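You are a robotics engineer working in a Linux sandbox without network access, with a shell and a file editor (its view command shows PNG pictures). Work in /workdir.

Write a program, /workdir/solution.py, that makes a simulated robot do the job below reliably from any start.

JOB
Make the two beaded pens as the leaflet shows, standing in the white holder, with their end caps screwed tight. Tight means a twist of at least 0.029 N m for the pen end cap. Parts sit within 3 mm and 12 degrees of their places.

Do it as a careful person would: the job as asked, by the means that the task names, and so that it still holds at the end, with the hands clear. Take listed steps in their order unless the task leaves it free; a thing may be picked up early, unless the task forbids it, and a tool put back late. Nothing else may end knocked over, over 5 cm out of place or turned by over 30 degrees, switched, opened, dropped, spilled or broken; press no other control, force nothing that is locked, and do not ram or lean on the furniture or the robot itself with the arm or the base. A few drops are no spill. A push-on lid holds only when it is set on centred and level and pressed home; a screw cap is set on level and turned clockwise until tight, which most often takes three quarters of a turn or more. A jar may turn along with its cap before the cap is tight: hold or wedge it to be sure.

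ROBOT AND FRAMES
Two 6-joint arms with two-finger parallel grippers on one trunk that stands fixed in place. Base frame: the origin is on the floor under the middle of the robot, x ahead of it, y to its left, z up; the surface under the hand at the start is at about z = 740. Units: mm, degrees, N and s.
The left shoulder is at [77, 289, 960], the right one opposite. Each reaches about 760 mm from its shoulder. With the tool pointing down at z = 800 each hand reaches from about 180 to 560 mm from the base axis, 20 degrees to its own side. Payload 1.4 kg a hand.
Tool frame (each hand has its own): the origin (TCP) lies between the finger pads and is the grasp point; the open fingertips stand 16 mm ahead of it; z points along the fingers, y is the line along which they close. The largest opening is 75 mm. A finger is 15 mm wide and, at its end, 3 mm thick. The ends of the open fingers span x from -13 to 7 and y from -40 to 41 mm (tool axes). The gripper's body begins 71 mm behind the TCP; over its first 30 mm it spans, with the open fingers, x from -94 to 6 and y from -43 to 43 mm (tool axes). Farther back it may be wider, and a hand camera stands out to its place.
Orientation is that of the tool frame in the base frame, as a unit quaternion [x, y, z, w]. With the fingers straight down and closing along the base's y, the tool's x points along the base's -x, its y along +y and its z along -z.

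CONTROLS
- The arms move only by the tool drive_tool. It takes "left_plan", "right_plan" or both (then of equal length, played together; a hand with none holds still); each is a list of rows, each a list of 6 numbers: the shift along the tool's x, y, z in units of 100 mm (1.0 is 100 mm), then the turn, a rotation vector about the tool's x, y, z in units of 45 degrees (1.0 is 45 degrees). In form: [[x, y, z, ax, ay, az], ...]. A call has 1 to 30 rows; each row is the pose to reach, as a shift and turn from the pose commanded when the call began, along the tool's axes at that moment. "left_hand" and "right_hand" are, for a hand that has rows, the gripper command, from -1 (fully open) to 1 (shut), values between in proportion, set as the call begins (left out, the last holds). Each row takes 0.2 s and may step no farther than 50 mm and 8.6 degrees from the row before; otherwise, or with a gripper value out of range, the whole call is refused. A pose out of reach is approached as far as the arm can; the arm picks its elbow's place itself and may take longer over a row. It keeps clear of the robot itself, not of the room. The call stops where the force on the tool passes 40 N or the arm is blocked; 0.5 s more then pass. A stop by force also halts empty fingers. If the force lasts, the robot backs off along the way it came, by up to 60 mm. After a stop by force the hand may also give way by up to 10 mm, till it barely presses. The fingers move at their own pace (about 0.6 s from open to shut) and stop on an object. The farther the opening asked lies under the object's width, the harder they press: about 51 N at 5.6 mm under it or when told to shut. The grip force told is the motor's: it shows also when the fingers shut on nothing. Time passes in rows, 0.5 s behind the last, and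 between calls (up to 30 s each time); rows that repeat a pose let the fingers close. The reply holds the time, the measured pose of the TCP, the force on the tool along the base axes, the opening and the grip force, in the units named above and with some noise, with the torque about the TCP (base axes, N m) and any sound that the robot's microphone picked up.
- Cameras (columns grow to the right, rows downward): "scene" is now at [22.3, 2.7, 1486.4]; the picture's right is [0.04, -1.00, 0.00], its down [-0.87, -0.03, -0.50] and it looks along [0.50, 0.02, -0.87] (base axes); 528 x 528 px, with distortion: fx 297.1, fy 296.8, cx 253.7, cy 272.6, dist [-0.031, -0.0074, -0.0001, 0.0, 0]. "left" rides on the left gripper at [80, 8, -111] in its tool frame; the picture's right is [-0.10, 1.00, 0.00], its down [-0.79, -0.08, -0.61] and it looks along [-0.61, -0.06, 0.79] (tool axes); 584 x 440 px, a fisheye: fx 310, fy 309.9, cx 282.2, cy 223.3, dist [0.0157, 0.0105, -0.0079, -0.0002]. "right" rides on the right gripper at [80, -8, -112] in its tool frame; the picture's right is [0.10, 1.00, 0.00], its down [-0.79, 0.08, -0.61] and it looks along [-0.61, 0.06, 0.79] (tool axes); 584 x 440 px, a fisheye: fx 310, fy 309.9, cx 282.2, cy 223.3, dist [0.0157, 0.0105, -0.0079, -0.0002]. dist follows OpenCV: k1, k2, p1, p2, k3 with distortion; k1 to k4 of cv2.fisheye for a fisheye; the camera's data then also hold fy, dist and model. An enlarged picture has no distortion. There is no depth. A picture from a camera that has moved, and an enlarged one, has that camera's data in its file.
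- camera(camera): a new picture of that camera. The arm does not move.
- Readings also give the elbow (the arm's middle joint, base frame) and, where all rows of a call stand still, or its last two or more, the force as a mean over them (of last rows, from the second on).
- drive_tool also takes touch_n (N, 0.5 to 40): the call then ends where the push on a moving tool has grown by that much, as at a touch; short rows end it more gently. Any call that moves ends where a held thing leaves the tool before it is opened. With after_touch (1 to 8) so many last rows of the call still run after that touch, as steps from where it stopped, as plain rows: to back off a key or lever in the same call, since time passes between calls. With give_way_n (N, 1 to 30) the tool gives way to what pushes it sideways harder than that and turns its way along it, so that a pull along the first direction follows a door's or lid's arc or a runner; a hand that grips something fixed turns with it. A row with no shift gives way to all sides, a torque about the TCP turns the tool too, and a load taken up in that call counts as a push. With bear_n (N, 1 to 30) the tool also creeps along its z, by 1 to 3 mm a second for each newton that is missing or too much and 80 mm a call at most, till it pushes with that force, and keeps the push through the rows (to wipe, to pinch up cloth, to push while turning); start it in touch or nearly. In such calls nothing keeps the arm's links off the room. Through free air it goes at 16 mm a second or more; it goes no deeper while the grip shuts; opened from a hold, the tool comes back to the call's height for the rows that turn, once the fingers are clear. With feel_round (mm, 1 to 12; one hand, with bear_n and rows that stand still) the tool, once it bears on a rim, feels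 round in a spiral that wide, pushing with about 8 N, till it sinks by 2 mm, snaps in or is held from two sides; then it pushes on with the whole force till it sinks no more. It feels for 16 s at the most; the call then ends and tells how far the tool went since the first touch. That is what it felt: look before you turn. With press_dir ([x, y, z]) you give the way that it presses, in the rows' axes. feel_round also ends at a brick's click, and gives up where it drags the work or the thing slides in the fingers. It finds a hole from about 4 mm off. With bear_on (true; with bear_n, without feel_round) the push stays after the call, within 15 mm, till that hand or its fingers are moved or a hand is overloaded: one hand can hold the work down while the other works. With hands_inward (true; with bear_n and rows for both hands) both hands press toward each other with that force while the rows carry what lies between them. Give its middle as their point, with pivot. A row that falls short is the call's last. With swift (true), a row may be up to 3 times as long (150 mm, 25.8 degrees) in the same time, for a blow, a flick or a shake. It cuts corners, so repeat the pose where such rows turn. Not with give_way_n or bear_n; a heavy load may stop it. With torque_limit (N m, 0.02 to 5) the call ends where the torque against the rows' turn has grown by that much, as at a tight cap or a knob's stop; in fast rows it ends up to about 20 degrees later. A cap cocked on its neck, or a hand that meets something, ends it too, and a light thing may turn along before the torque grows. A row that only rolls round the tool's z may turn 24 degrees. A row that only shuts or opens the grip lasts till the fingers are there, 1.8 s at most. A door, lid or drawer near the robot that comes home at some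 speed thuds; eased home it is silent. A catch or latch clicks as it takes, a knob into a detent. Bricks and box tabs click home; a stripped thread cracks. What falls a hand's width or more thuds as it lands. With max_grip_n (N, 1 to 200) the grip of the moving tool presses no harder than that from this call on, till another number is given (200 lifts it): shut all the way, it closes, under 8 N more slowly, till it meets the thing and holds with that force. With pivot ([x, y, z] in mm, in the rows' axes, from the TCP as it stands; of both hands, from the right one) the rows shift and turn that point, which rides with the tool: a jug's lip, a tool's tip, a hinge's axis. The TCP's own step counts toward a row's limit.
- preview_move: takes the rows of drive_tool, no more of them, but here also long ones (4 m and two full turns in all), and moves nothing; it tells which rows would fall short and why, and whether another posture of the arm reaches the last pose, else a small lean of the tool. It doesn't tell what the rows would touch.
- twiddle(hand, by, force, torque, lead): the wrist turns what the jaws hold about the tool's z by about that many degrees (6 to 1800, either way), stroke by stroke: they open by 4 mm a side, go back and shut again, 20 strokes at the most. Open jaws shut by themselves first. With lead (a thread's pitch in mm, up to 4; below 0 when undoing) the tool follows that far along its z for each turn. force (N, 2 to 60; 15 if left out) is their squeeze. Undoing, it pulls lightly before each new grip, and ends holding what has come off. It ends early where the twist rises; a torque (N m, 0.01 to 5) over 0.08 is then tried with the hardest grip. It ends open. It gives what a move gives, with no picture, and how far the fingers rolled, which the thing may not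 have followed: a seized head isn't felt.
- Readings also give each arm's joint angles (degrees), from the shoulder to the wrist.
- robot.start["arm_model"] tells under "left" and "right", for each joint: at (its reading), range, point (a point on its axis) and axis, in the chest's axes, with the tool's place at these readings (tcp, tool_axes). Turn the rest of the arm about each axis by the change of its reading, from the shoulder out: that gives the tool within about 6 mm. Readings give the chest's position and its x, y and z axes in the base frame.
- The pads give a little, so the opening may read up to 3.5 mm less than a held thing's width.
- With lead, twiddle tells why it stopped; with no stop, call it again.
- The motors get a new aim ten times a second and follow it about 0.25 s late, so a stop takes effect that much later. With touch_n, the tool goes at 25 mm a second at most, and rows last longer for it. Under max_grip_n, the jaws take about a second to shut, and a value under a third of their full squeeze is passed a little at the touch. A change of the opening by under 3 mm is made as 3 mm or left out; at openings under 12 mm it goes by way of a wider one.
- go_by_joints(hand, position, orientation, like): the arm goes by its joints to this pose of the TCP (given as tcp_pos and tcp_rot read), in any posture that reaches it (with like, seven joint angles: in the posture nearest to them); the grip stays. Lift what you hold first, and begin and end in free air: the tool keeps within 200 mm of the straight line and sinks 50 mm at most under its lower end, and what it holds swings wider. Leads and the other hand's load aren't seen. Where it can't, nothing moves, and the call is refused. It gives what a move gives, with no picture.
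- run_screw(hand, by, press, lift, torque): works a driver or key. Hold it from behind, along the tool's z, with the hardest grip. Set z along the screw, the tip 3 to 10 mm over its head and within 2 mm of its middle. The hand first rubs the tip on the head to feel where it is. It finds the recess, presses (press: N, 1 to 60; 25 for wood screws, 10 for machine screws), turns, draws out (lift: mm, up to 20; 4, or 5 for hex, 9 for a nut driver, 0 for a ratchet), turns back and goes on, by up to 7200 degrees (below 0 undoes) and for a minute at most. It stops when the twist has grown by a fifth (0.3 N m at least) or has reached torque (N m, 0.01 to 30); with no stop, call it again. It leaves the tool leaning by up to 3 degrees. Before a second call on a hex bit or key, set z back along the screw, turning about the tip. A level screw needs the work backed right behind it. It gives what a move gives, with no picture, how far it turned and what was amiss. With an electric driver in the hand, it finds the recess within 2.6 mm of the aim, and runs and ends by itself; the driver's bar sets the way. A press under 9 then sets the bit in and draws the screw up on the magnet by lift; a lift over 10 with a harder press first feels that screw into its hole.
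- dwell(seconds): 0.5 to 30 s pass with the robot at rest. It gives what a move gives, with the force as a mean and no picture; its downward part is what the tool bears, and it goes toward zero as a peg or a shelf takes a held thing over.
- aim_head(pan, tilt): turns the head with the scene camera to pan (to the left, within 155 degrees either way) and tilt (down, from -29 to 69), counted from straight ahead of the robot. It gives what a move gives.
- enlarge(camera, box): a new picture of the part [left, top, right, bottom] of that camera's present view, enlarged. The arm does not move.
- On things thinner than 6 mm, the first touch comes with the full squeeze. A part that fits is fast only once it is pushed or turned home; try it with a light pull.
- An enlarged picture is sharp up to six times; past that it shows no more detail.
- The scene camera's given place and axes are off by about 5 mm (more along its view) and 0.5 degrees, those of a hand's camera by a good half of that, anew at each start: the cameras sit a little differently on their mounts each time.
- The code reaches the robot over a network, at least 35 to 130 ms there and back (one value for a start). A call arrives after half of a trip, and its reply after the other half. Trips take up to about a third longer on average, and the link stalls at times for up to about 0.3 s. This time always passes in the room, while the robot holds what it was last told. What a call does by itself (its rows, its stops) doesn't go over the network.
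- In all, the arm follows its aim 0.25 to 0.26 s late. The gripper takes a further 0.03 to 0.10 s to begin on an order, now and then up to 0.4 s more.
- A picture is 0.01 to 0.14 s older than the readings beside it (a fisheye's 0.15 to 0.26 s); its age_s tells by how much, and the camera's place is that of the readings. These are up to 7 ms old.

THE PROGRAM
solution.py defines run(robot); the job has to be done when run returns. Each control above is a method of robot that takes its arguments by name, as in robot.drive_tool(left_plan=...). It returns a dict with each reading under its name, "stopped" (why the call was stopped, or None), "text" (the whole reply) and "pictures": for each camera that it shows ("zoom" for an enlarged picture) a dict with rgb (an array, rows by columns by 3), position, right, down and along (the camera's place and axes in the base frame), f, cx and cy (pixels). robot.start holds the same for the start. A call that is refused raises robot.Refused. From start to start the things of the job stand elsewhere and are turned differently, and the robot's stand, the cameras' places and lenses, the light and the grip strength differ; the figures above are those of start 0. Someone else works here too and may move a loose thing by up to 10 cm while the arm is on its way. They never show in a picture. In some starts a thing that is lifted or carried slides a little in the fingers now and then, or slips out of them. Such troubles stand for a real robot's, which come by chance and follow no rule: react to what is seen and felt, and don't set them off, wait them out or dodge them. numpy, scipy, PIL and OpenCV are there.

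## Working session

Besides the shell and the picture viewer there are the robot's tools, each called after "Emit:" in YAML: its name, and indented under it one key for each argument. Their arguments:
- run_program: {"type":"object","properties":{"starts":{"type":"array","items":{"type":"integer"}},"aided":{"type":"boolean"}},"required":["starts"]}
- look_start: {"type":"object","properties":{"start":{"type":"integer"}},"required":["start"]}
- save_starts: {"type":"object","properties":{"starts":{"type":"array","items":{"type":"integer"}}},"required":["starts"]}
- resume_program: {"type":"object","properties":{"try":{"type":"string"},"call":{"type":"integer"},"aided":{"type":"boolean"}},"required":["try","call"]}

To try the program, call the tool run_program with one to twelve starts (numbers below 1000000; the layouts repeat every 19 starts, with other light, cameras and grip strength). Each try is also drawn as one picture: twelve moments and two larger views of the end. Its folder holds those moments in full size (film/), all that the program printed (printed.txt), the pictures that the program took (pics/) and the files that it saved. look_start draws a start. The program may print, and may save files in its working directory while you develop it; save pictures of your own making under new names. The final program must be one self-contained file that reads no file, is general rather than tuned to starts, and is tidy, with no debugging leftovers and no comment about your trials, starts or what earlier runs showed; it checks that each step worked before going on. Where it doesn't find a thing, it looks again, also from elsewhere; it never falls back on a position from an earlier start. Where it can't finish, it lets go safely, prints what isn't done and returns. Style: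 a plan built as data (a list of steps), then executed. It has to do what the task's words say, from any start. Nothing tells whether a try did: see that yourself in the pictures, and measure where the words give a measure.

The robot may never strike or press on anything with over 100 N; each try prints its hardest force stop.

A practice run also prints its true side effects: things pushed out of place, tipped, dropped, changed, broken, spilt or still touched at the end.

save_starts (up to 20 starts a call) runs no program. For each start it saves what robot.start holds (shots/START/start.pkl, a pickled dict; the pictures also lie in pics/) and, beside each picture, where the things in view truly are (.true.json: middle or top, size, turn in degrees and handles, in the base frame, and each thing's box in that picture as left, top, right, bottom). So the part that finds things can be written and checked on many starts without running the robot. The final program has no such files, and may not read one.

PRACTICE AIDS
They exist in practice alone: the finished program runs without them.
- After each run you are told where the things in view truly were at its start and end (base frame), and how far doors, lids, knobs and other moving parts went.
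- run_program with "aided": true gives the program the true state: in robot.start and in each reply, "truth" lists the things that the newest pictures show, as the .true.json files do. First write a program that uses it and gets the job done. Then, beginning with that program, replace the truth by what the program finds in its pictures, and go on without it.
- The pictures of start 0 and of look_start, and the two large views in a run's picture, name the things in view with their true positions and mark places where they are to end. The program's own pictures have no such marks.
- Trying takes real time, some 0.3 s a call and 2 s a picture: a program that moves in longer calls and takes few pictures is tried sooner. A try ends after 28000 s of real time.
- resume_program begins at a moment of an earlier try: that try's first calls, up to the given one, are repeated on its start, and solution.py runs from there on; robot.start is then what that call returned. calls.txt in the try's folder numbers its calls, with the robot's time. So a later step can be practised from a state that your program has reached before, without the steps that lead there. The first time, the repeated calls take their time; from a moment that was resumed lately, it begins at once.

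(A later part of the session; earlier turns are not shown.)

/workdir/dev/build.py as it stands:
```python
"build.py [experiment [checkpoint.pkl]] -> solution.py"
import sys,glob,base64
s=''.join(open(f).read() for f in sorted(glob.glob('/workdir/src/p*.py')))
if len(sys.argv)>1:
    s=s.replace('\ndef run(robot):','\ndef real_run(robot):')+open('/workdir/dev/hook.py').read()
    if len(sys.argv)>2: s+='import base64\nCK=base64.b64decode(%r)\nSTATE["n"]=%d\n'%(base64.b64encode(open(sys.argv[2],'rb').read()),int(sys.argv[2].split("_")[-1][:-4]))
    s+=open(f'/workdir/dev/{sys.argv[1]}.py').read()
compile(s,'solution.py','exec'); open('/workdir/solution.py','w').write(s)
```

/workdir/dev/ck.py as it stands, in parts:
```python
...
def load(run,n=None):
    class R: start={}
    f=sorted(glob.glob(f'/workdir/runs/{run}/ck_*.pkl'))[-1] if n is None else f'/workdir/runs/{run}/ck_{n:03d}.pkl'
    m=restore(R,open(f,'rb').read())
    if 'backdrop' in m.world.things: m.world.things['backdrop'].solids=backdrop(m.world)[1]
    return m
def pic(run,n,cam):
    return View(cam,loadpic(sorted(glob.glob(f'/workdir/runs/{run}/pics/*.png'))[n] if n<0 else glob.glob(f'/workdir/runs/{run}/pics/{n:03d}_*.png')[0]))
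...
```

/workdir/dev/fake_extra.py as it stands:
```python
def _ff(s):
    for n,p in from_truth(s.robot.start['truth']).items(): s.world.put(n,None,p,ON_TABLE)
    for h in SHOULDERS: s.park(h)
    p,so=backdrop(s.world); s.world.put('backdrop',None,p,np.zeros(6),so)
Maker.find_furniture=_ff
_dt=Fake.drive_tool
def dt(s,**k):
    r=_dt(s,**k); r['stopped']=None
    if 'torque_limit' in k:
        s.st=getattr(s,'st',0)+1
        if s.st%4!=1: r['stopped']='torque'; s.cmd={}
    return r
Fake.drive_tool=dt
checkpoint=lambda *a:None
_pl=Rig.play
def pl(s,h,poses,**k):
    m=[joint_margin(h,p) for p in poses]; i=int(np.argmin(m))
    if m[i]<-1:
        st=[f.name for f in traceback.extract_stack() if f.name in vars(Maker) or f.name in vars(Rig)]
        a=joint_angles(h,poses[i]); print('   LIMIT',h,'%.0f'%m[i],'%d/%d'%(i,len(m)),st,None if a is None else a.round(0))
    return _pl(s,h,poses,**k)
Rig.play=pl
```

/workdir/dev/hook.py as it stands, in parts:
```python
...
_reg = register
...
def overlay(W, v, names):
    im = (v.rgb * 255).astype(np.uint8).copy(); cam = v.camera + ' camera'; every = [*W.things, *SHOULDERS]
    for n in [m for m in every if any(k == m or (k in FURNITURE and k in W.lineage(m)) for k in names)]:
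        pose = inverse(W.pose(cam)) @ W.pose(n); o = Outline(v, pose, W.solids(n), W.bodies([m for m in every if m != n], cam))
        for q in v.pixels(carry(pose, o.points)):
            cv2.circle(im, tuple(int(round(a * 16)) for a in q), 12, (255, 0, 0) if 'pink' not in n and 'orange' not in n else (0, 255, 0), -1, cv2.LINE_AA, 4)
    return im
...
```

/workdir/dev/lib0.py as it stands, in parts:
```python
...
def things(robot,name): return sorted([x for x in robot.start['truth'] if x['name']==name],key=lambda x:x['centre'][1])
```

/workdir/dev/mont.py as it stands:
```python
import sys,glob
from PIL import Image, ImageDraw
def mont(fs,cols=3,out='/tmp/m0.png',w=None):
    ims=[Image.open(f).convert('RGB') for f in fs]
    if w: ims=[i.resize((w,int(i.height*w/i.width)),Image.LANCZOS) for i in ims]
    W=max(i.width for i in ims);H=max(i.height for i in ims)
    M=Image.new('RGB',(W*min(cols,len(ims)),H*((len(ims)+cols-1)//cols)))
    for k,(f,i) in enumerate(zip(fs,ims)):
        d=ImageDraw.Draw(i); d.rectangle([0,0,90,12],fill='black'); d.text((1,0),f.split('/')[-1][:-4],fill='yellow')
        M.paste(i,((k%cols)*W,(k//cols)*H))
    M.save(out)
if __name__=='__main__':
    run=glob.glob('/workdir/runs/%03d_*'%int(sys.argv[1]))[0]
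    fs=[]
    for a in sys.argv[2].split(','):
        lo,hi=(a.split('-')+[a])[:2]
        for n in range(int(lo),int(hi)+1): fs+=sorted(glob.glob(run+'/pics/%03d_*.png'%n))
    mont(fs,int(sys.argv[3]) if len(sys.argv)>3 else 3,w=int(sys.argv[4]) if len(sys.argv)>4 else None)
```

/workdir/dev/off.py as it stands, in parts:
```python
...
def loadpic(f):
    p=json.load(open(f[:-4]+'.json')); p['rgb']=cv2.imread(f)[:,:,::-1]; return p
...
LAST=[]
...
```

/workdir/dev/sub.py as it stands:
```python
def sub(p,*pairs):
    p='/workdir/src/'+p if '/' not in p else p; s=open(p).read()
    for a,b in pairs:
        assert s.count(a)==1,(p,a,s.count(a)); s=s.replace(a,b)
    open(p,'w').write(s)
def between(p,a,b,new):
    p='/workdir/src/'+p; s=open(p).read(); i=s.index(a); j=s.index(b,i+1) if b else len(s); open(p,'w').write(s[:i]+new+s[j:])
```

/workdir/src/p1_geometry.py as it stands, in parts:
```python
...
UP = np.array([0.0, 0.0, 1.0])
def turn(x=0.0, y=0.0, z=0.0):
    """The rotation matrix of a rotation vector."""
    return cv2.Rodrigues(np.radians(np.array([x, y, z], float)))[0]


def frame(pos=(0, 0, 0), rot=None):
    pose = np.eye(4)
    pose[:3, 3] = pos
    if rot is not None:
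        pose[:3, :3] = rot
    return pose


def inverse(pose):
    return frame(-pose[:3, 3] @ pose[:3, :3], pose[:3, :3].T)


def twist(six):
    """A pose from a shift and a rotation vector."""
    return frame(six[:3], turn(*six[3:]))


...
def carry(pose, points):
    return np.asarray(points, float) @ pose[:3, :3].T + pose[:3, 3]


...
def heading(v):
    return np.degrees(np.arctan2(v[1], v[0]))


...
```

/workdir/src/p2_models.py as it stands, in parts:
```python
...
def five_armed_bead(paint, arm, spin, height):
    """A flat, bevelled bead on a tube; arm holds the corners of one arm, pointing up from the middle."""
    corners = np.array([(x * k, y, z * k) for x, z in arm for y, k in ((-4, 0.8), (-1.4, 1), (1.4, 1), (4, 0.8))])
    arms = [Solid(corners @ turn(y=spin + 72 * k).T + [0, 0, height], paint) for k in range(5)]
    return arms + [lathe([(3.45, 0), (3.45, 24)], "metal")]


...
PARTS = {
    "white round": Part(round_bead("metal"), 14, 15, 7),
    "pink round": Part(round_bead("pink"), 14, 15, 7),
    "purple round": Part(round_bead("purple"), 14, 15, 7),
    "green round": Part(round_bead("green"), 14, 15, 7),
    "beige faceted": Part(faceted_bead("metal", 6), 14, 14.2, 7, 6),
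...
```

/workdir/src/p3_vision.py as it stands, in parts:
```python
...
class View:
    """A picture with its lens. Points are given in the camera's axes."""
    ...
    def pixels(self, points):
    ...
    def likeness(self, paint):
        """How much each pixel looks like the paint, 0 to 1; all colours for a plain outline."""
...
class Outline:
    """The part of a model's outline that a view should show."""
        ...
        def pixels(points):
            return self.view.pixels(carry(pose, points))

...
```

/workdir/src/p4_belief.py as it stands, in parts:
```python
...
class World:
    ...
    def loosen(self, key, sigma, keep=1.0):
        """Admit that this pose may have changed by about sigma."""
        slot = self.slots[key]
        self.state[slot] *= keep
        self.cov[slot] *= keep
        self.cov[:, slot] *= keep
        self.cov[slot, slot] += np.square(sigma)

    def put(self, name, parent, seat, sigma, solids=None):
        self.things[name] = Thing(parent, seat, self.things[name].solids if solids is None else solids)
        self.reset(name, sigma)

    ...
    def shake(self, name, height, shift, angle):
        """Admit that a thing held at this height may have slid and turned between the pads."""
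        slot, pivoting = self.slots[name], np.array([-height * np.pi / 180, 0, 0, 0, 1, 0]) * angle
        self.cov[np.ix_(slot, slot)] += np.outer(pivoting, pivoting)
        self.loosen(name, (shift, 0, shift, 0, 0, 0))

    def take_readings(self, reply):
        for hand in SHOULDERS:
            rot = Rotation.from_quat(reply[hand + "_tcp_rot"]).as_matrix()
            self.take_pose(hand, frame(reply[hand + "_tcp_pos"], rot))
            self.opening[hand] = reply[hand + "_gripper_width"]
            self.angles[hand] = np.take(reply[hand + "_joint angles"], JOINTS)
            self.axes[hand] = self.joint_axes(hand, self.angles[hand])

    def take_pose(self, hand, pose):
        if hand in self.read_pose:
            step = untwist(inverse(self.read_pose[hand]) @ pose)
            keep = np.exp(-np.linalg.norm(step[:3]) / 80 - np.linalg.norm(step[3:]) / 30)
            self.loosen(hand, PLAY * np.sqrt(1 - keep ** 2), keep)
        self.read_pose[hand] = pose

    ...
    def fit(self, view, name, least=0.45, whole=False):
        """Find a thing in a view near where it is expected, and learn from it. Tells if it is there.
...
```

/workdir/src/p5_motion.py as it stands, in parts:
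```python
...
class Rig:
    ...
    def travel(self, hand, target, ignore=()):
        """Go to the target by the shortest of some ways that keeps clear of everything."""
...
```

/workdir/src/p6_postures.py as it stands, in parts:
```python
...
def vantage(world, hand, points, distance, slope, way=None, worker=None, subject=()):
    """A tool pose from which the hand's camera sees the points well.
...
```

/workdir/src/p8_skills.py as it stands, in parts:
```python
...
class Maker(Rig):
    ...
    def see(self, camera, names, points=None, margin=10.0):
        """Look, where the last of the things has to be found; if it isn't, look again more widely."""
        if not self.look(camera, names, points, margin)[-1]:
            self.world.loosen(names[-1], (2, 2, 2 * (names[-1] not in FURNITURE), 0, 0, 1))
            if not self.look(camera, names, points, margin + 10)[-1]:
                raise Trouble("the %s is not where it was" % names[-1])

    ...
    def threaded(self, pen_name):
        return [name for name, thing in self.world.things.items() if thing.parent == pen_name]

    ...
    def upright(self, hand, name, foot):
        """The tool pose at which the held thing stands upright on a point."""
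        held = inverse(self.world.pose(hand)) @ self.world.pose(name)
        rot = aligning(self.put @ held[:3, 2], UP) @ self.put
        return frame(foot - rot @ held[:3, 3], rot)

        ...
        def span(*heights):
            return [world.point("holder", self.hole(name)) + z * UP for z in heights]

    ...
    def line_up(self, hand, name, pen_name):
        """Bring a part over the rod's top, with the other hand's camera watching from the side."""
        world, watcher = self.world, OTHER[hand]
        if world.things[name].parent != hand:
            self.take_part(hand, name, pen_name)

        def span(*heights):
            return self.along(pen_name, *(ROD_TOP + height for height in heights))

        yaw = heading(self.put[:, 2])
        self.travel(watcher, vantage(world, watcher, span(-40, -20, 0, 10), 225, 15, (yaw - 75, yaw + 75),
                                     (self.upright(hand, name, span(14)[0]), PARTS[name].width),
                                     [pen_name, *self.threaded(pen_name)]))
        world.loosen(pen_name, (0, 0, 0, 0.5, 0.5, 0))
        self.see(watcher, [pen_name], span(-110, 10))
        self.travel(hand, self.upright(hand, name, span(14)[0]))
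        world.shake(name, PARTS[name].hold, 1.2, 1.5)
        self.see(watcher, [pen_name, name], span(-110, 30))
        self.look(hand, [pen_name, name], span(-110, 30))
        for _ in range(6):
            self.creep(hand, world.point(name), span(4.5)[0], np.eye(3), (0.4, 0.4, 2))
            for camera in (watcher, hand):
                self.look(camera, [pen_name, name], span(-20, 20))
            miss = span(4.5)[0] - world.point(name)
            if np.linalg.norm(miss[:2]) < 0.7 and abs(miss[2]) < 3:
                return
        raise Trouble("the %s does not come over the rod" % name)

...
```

```bash
cd /workdir; cat > /tmp/a.py <<'E'
exec(open('/workdir/dev/ck.py').read())
m=load('019_start47'); W=m.world
import pickle
R=pickle.load(open('/workdir/runs/019_start47/rec.pkl','rb'))
W.take_readings(R[170][2])
v=pic('019_start47',-4,'left')
W.take_pose('left', v.read_pose @ inverse(W.things['left camera'].seat))
a=(v.rgb*255).astype(np.uint8)
ok=W.fit(v,'yellow flower',0.1); print(LAST[2],LAST[0])
im=overlay(W,v,['yellow flower'])
cv2.imwrite('/tmp/m0.png',np.hstack([a,im,np.dstack([np.uint8(np.clip(v.likeness('yellow'),0,1)*255)]*3)])[:,:,::-1]); print(a.shape)
E
python3 /tmp/a.py
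```

```text
Traceback (most recent call last):
  File "/tmp/a.py", line 5, in <module>
    W.take_readings(R[170][2])
    ~~~~~~~~~~~~~~~^^^^^^^^^^^
  File "/workdir/src/p4_belief.py", line 108, in take_readings
    self.angles[hand] = np.take(reply[hand + "_joint angles"], JOINTS)
    ^^^^^^^^^^^
AttributeError: 'World' object has no attribute 'angles'
```

View /tmp/m0.png

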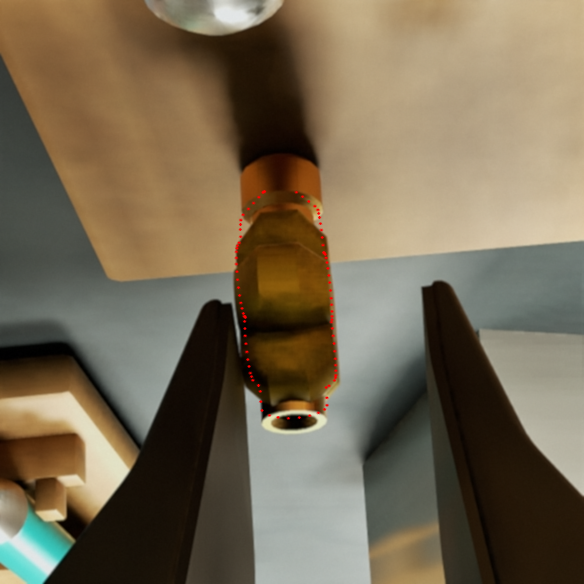

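```bash
cd /workdir; sed -i 's/^W.take_readings/W.angles={}; W.take_readings/' /tmp/a.py; python3 /tmp/a.py
```

```text
0.4875926709607619 [-0.42 -0.77 -1.13  0.25 -0.    1.78]
(584, 584, 3)
```

View /tmp/m0.png

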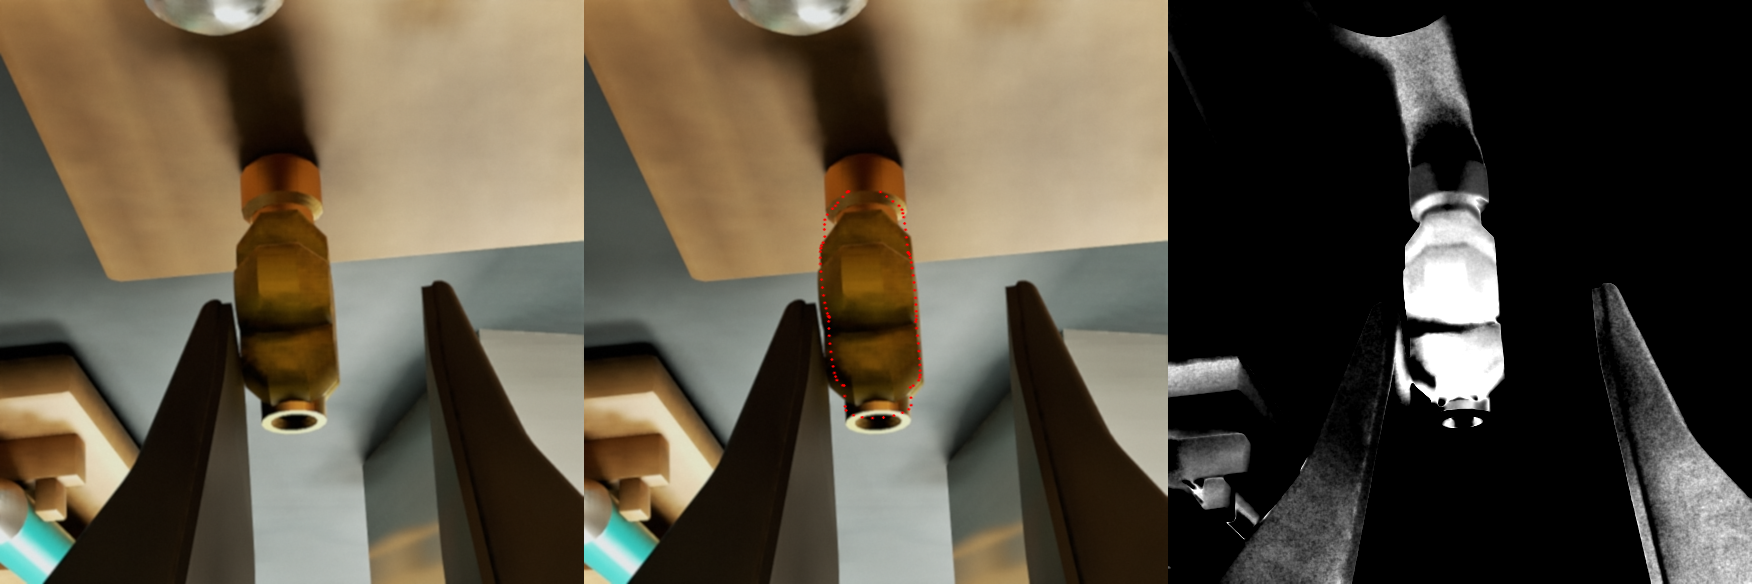

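```bash
cd /workdir; grep -h "fit .* \(yellow flower\|blue star\)" runs/019_start43/log.txt runs/019_start42/log.txt | cut -c1-110 | head -90; python3 - <<'E'
import json
T=json.load(open('/workdir/shots/6/pics/000_scene.true.json'))['things']
for t in T: print({k:t[k] for k in t if k in('name','size','yaw','tilt','foot_top_z','colour','color')})
E
```

```text
156  210.6    fit left yellow flower OK 0.50 [-0.28 -1.33 -0.83  0.32 -0.01  0.07]
161  215.8    fit left yellow flower OK 0.45 [ 0.26 -0.29  0.78  0.04 -0.02  0.68]
174  230.8    fit left yellow flower FAIL 0.24 [-0.11  1.1  -1.21 -0.03  0.01 -0.06]
175  230.8    fit left yellow flower OK 0.56 [-0.34 -0.57 -0.88 -0.09  0.01  0.22]
177  233.9    fit left yellow flower FAIL 0.27 [-0.13  1.43 -0.16  0.15  0.03 -0.02]
179  236.8    fit left yellow flower FAIL 0.37 [ 1.54  0.97  0.74 -1.01 -1.18  0.31]
183  246.2    fit right yellow flower OK 0.90 [ 0.87  0.27 -0.6   0.81  0.83  0.53]
184  246.2    fit left yellow flower FAIL 0.44 [ 0.52  1.1   0.81 -0.69  0.19  0.97]
189  251.8    fit right yellow flower OK 0.95 [ 0.6  -0.23  0.02  0.26 -0.25 -1.19]
190  251.8    fit left yellow flower FAIL 0.41 [ 0.53  1.05  0.82 -0.72  0.1  -0.97]
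197  260.0    fit right yellow flower OK 0.96 [ 0.16  0.31 -0.22 -0.09 -0.06 -0.66]
198  260.0    fit left yellow flower OK 0.51 [0.59 0.93 0.55 0.06 0.05 0.69]
210  274.2    fit right yellow flower OK 0.95 [ 0.19  0.25 -0.13  0.   -0.09 -0.27]
211  274.2    fit left yellow flower FAIL 0.43 [ 0.31  0.15 -0.04 -0.09  0.03 -0.21]
214  277.4    fit right yellow flower OK 0.96 [ 0.07  0.23  0.01  0.07 -0.07 -0.48]
215  277.4    fit left yellow flower OK 0.47 [ 0.33 -0.05 -0.06 -0.08  0.05  0.49]
218  280.6    fit right yellow flower OK 0.95 [ 0.03  0.22 -0.34  0.07 -0.01 -0.34]
219  280.6    fit left yellow flower OK 0.49 [ 0.34 -0.01 -0.1  -0.08  0.05  0.56]
226  288.6    fit right yellow flower OK 0.96 [ 0.09  0.27 -0.16  0.05  0.05 -0.42]
230  292.6    fit right yellow flower OK 0.90 [ 0.23  0.23 -0.06 -0.01 -0.08 -0.37]
233  295.6    fit right yellow flower OK 0.90 [ 0.01  0.05  0.17  0.07 -0.13 -1.63]
558  833.7    fit right blue star FAIL 0.44 [-0.76 -0.23  0.65  0.08  0.29 -0.01]
559  833.7    fit right blue star OK 0.50 [-0.61 -0.2   0.73 -0.12  0.28  0.1 ]
564  839.2    fit right blue star OK 0.57 [ 0.15  0.01  0.47 -0.07  0.18  0.24]
566  842.1    fit right blue star OK 0.53 [ 0.86 -0.46 -0.05 -0.11 -0.08  0.02]
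568  845.2    fit right blue star OK 0.48 [-0.51 -0.24 -0.19 -0.1  -0.77  1.53]
572  854.1    fit left blue star OK 0.76 [-0.98  0.22 -1.55 -0.2   0.23 -0.06]
573  854.1    fit right blue star FAIL 0.44 [ 0.24  1.53 -1.32  0.09  0.05 -0.42]
576  857.5    fit left blue star OK 0.80 [-0.34 -0.65 -0.48  0.06  0.36 -0.33]
577  857.5    fit right blue star FAIL 0.38 [ 0.35  1.42 -0.6   0.01  0.04 -0.12]
578  857.5    fit left blue star OK 0.76 [-0.31 -0.57  0.05  0.15  0.03 -0.18]
579  857.5    fit right blue star FAIL 0.43 [ 0.28  1.43 -0.85 -0.31 -0.02 -0.48]
582  861.6    fit left blue star OK 0.83 [ 0.35 -0.32 -0.11  0.1   0.1  -0.3 ]
583  861.6    fit right blue star FAIL 0.27 [ 0.29  1.41 -0.85 -0.19 -0.01 -0.51]
588  867.4    fit left blue star OK 0.87 [ 0.14 -0.48  0.21  0.12  0.2  -0.54]
592  871.4    fit left blue star OK 0.84 [-0.36 -0.18 -0.02 -0.02  0.32  0.13]
595  874.4    fit left blue star OK 0.85 [ 0.07 -0.56 -0.24  0.17 -0.01  2.17]
186  230.9    fit left yellow flower OK 0.57 [-0.14 -1.82  0.38  0.47  0.01  1.03]
191  235.9    fit left yellow flower OK 0.54 [-0.42 -0.34 -0.08 -0.08  0.01  0.5 ]
193  239.0    fit left yellow flower FAIL 0.40 [ 0.49  0.68  0.37 -0.12 -0.03 -0.01]
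195  242.0    fit left yellow flower FAIL 0.40 [ 0.28  0.27  0.34 -1.24  0.09 -1.42]
199  251.3    fit right yellow flower OK 0.94 [ 1.66  0.11  0.19  1.03  0.56 -0.13]
200  251.3    fit left yellow flower OK 0.55 [ 0.2   2.46 -0.25 -3.01  0.26 -1.44]
209  261.6    fit right yellow flower OK 0.93 [ 0.13 -0.35 -0.48  0.42 -0.39 -0.41]
210  261.6    fit left yellow flower OK 0.55 [ 0.43  0.06 -0.33 -0.32  0.05 -0.1 ]
212  263.5    fit right yellow flower OK 0.89 [ 0.08 -0.42 -0.07  0.26 -0.07 -0.13]
213  263.5    fit left yellow flower OK 0.60 [ 0.35 -0.02 -0.22 -0.23  0.04  0.21]
216  266.5    fit right yellow flower OK 0.93 [ 0.18 -0.49 -0.04  0.21 -0.08 -0.15]
217  266.5    fit left yellow flower OK 0.54 [ 0.3  -0.04 -0.19 -0.06  0.03 -0.04]
222  271.9    fit right yellow flower OK 0.89 [ 0.25 -0.04  0.49  0.08  0.   -0.21]
226  275.9    fit right yellow flower OK 0.91 [ 0.08  0.11  0.05  0.09  0.   -0.2 ]
229  278.8    fit right yellow flower OK 0.91 [ 0.5  -0.01 -0.04  0.06  0.53  2.23]
{'name': 'pen holder', 'size': [150.0, 70.0, 40.0], 'yaw': 133.0, 'tilt': 0, 'foot_top_z': [740.0, 780.0]}
{'name': 'beadable pen', 'size': [12.0, 12.0, 152.0], 'yaw': -150.0, 'tilt': 90, 'foot_top_z': [758.0, 770.0]}
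{'name': 'round bead', 'size': [15.0, 15.0, 14.0], 'yaw': -144.0, 'tilt': 0, 'foot_top_z': [762.0, 776.0]}
{'name': 'faceted bead', 'size': [16.0, 16.0, 14.0], 'yaw': -138.0, 'tilt': 0, 'foot_top_z': [762.0, 776.0]}
{'name': 'flower bead', 'size': [22.0, 8.0, 24.0], 'yaw': -144.0, 'tilt': 0, 'foot_top_z': [762.0, 786.0]}
{'name': 'round bead', 'size': [15.0, 15.0, 14.0], 'yaw': -138.0, 'tilt': 0, 'foot_top_z': [762.0, 776.0]}
{'name': 'beadable pen', 'size': [12.0, 12.0, 152.0], 'yaw': -150.0, 'tilt': 90, 'foot_top_z': [758.0, 770.0]}
{'name': 'round bead', 'size': [15.0, 15.0, 14.0], 'yaw': -138.0, 'tilt': 0, 'foot_top_z': [762.0, 776.0]}
{'name': 'star bead', 'size': [23.0, 8.0, 24.0], 'yaw': -138.0, 'tilt': 0, 'foot_top_z': [762.0, 786.0]}
{'name': 'faceted bead', 'size': [16.0, 16.0, 14.0], 'yaw': -144.0, 'tilt': 0, 'foot_top_z': [762.0, 776.0]}
{'name': 'pen end cap', 'size': [12.0, 12.0, 14.0], 'yaw': -144.0, 'tilt': 0, 'foot_top_z': [762.0, 775.0]}
{'name': 'pen end cap', 'size': [12.0, 12.0, 14.0], 'yaw': -138.0, 'tilt': 0, 'foot_top_z': [762.0, 775.0]}
{'name': 'heart bead', 'size': [23.0, 8.0, 24.0], 'yaw': -138.0, 'tilt': 0, 'foot_top_z': [762.0, 786.0]}
{'name': 'pin board', 'size': [160.0, 110.0, 27.0], 'yaw': -138.0, 'tilt': 0, 'foot_top_z': [740.0, 767.0]}
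{'name': 'pen rest', 'size': [150.0, 80.0, 24.0], 'yaw': -150.0, 'tilt': 0, 'foot_top_z': [740.0, 764.0]}
{'name': 'capsule leaflet', 'size': [420.0, 193.0, 265.0], 'yaw': 45.0, 'tilt': 0, 'foot_top_z': [740.0, 1005.0]}
```

```bash
cd /workdir; python3 - <<'E'
import sys,glob
sys.path.insert(0,'dev')
from mont import mont
fs=['runs/019_start43/ov_%03d.jpg'%n for n in (179,197,198,559,568,576,577)]+['runs/019_start42/ov_%03d.jpg'%n for n in (186,)]
import os
print([os.path.exists(f) for f in fs]); mont([f for f in fs if os.path.exists(f)],4,w=480)
E
```

```text
[True, True, True, True, True, True, True, True]
```

View /tmp/m0.png

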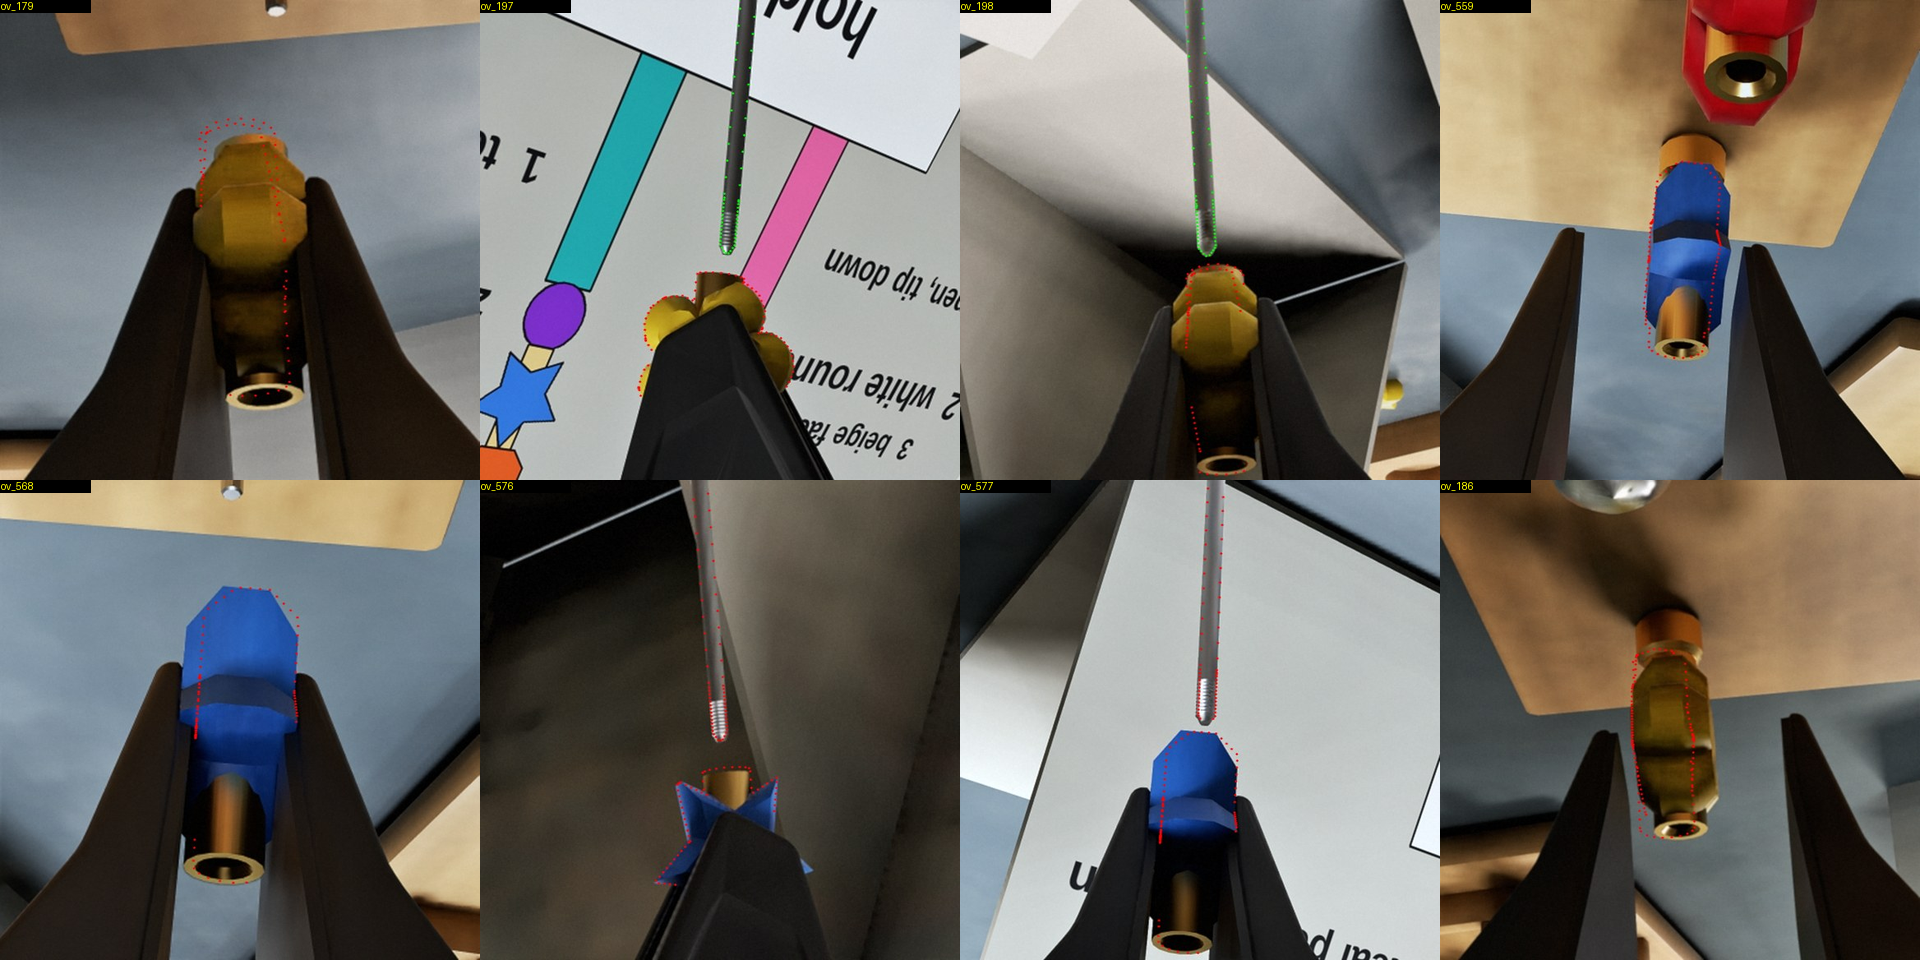

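```bash
cd /workdir; cat > /tmp/a.py <<'E'
import pickle,numpy as np
for run,n in (('019_start43',179),('019_start43',568),('019_start43',576),('019_start43',197),('019_start43',559),('019_start42',186)):
    R=pickle.load(open(f'/workdir/runs/{run}/rec.pkl','rb')); r=R[n][2]; p=r['pictures']['zoom']
    t=[t for t in r['truth'] if ('star' if n>500 else 'flower') in t['name']][0]
    d=np.linalg.norm(np.array(t['centre'])-p['position'])
    print(n,p['f'],d,'mm per montage px',d/p['f']*584/480,t['centre'],t['tilt'],t['yaw'],np.round(p['along'],2), r.get('left_gripper_width'))
E
python3 /tmp/a.py
```

```text
179 1962.7 148.31955366707385 mm per montage px 0.09194245527161896 [470.0, 269.0, 794.0] 1 -91.0 [-0.05 -0.94 -0.34] None
568 1962.7 143.7638688961869 mm per montage px 0.08911841196159748 [451.0, -152.0, 793.0] 1 -89.0 [-0.12  0.91 -0.4 ] None
576 1800.5 221.9294707784435 mm per montage px 0.14996622574124202 [526.0, 3.0, 914.0] 1 -147.0 [ 0.7  -0.69  0.16] None
197 1785.7 220.2473155341513 mm per montage px 0.150063038154907 [494.0, 77.0, 913.0] 0 -28.0 [0.58 0.81 0.1 ] None
559 1383.2 151.1227977507034 mm per montage px 0.13292804409824258 [452.0, -152.0, 774.0] 0 -89.0 [-0.11  0.91 -0.4 ] None
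186 1462.1 149.40605744078786 mm per montage px 0.12432622247882628 [458.0, 137.0, 774.0] 0 -95.0 [-0.13 -0.94 -0.3 ] None
```

```bash
cd /workdir; python3 - <<'E'
exec(open('dev/sub.py').read())
sub('p2_models.py',("((-4, 0.8), (-1.4, 1), (1.4, 1), (4, 0.8))","((-4.8, 0.72), (-1.9, 1), (1.9, 1), (4.8, 0.72))"),
("    corners = np.array([(x * k, y, z * k) for x, z in arm for y, k in ","    corners = np.array([(x * k, y, z * k) for x, z in arm\n                        for y, k in "))
E
cat > /tmp/a.py <<'E'
exec(open('/workdir/dev/ck.py').read())
m=load('019_start47'); W=m.world
import pickle
R=pickle.load(open('/workdir/runs/019_start47/rec.pkl','rb'))
W.angles={}; W.take_readings(R[170][2])
v=pic('019_start47',-4,'left')
W.take_pose('left', v.read_pose @ inverse(W.things['left camera'].seat))
ok=W.fit(v,'yellow flower',0.1); print(LAST[2],LAST[0])
ims=[overlay(W,v,['yellow flower'])]
def free(run,n,name,key,cam,spin0=0):
    R=pickle.load(open(f'/workdir/runs/{run}/rec.pkl','rb')); r=R[n][2]
    k=sum(len(x[2]['pictures']) >0 for x in R[1:n+1])
    f=[f for f in sorted(glob.glob(f'/workdir/runs/{run}/pics/*zoom*.png')) if np.allclose(loadpic(f)['position'],r['pictures']['zoom']['position'],atol=.11) and np.allclose(loadpic(f)['along'],r['pictures']['zoom']['along'],atol=.011)][0]
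    v=View(cam,loadpic(f)); t=[t for t in r['truth'] if key in t['name']][0]
    P=frame(np.array(t['centre'])-PARTS[name].height/2*UP,turn(z=t['yaw']+spin0)); pose=inverse(v.read_pose)@P
    d,_,found=_reg(v,pose,np.diag([25,25,25,9,9,9.]),PARTS[name].solids,[],np.random.default_rng(0)); print(n,name,found,d)
    pose=pose@twist(d); o=Outline(v,pose,PARTS[name].solids,[]); im=(v.rgb*255).astype(np.uint8).copy()
    for q in v.pixels(carry(pose,o.points)): cv2.circle(im,tuple(int(round(a*16)) for a in q),14,(255,0,0),-1,cv2.LINE_AA,4)
    ims.append(im)
free('019_start43',559,'blue star','star','right')
free('019_start42',186,'yellow flower','flower','left')
cv2.imwrite('/tmp/m0.png',np.hstack(ims)[:,:,::-1])
E
time python3 /tmp/a.py
```

```text
0.8291477227999513 [ 1.51 -1.02  0.02  0.15 -0.1  -0.33]
559 blue star 0.98 [ 4.35  1.88 -0.31 -1.26 -0.84  2.02]
186 yellow flower 0.8784738220154414 [11.34  1.43  2.07  2.59 -0.1  -1.41]
real	0m11.107s
user	0m7.484s
sys	0m0.556s
```

View /tmp/m0.png

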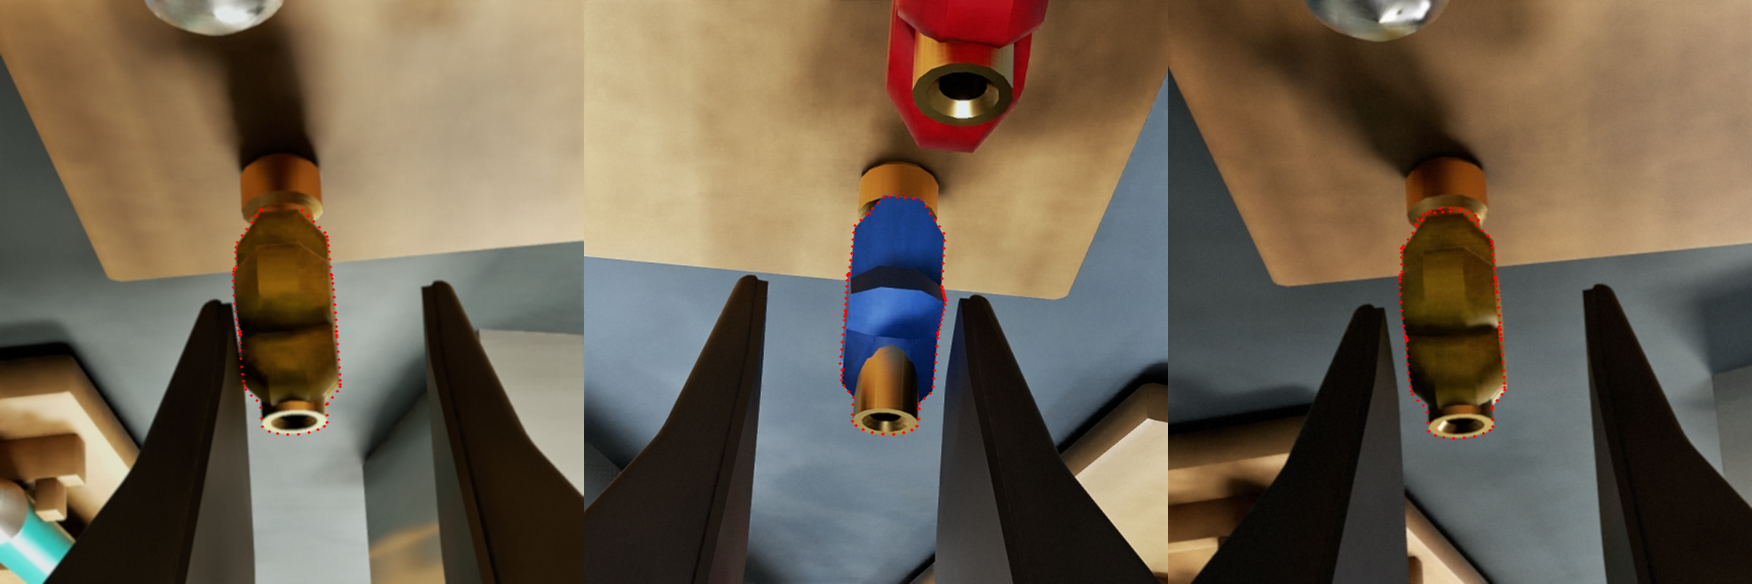

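```bash
cd /workdir; python3 - <<'E'
exec(open('dev/sub.py').read())
sub('p8_skills.py',("""        yaw = heading(self.put[:, 2])
        self.travel(watcher, vantage(world, watcher, span(-40, -20, 0, 10), 225, 15, (yaw - 75, yaw + 75),
                                     (self.upright(hand, name, span(14)[0]), PARTS[name].width),
                                     [pen_name, *self.threaded(pen_name)]))
        world.loosen(pen_name, (0, 0, 0, 0.5, 0.5, 0))
        self.see(watcher, [pen_name], span(-110, 10))
        self.travel(hand, self.upright(hand, name, span(14)[0]))
        world.shake(name, PARTS[name].hold, 1.2, 1.5)
""","""        yaw = heading(self.put[:, 2])
        self.travel(hand, self.upright(hand, name, span(16)[0]))
        self.travel(watcher, vantage(world, watcher, span(-40, -20, 0, 10), 225, 15, (yaw - 75, yaw + 75),
                                     (self.upright(hand, name, span(0)[0]), PARTS[name].width),
                                     [pen_name, *self.threaded(pen_name)]))
        world.loosen(pen_name, (0, 0, 0, 0.5, 0.5, 0))
        world.shake(name, PARTS[name].hold, 1.2, 1.5)
"""))
E
python3 dev/build.py x4; (python3 dev/fake.py 6 13 4 > /tmp/f1.txt 2>&1 & python3 dev/fake.py 7 8 9 > /tmp/f2.txt 2>&1; wait); cat /tmp/f1.txt /tmp/f2.txt
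```

```text
all done
6 margin 2 calls 359 pics 171 sim 693 cpu 36  [('screwing the cap of the teal pen', 107)]
   LIMIT left -3 2/30 ['stand_pen', 'travel', 'move', 'drive'] [ 56.  68.  27.  77. 120. -36.]
all done
13 margin -3 calls 377 pics 175 sim 706 cpu 32  [('screwing the cap of the teal pen', 33)]
all done
4 margin 8 calls 376 pics 175 sim 709 cpu 32  [('screwing the cap of the teal pen', 33)]
all done
7 margin 3 calls 377 pics 175 sim 707 cpu 29  [('screwing the cap of the teal pen', 56)]
all done
8 margin 2 calls 371 pics 173 sim 711 cpu 32  []
all done
9 margin 5 calls 370 pics 171 sim 711 cpu 32  [('the blue star', 26)]
```

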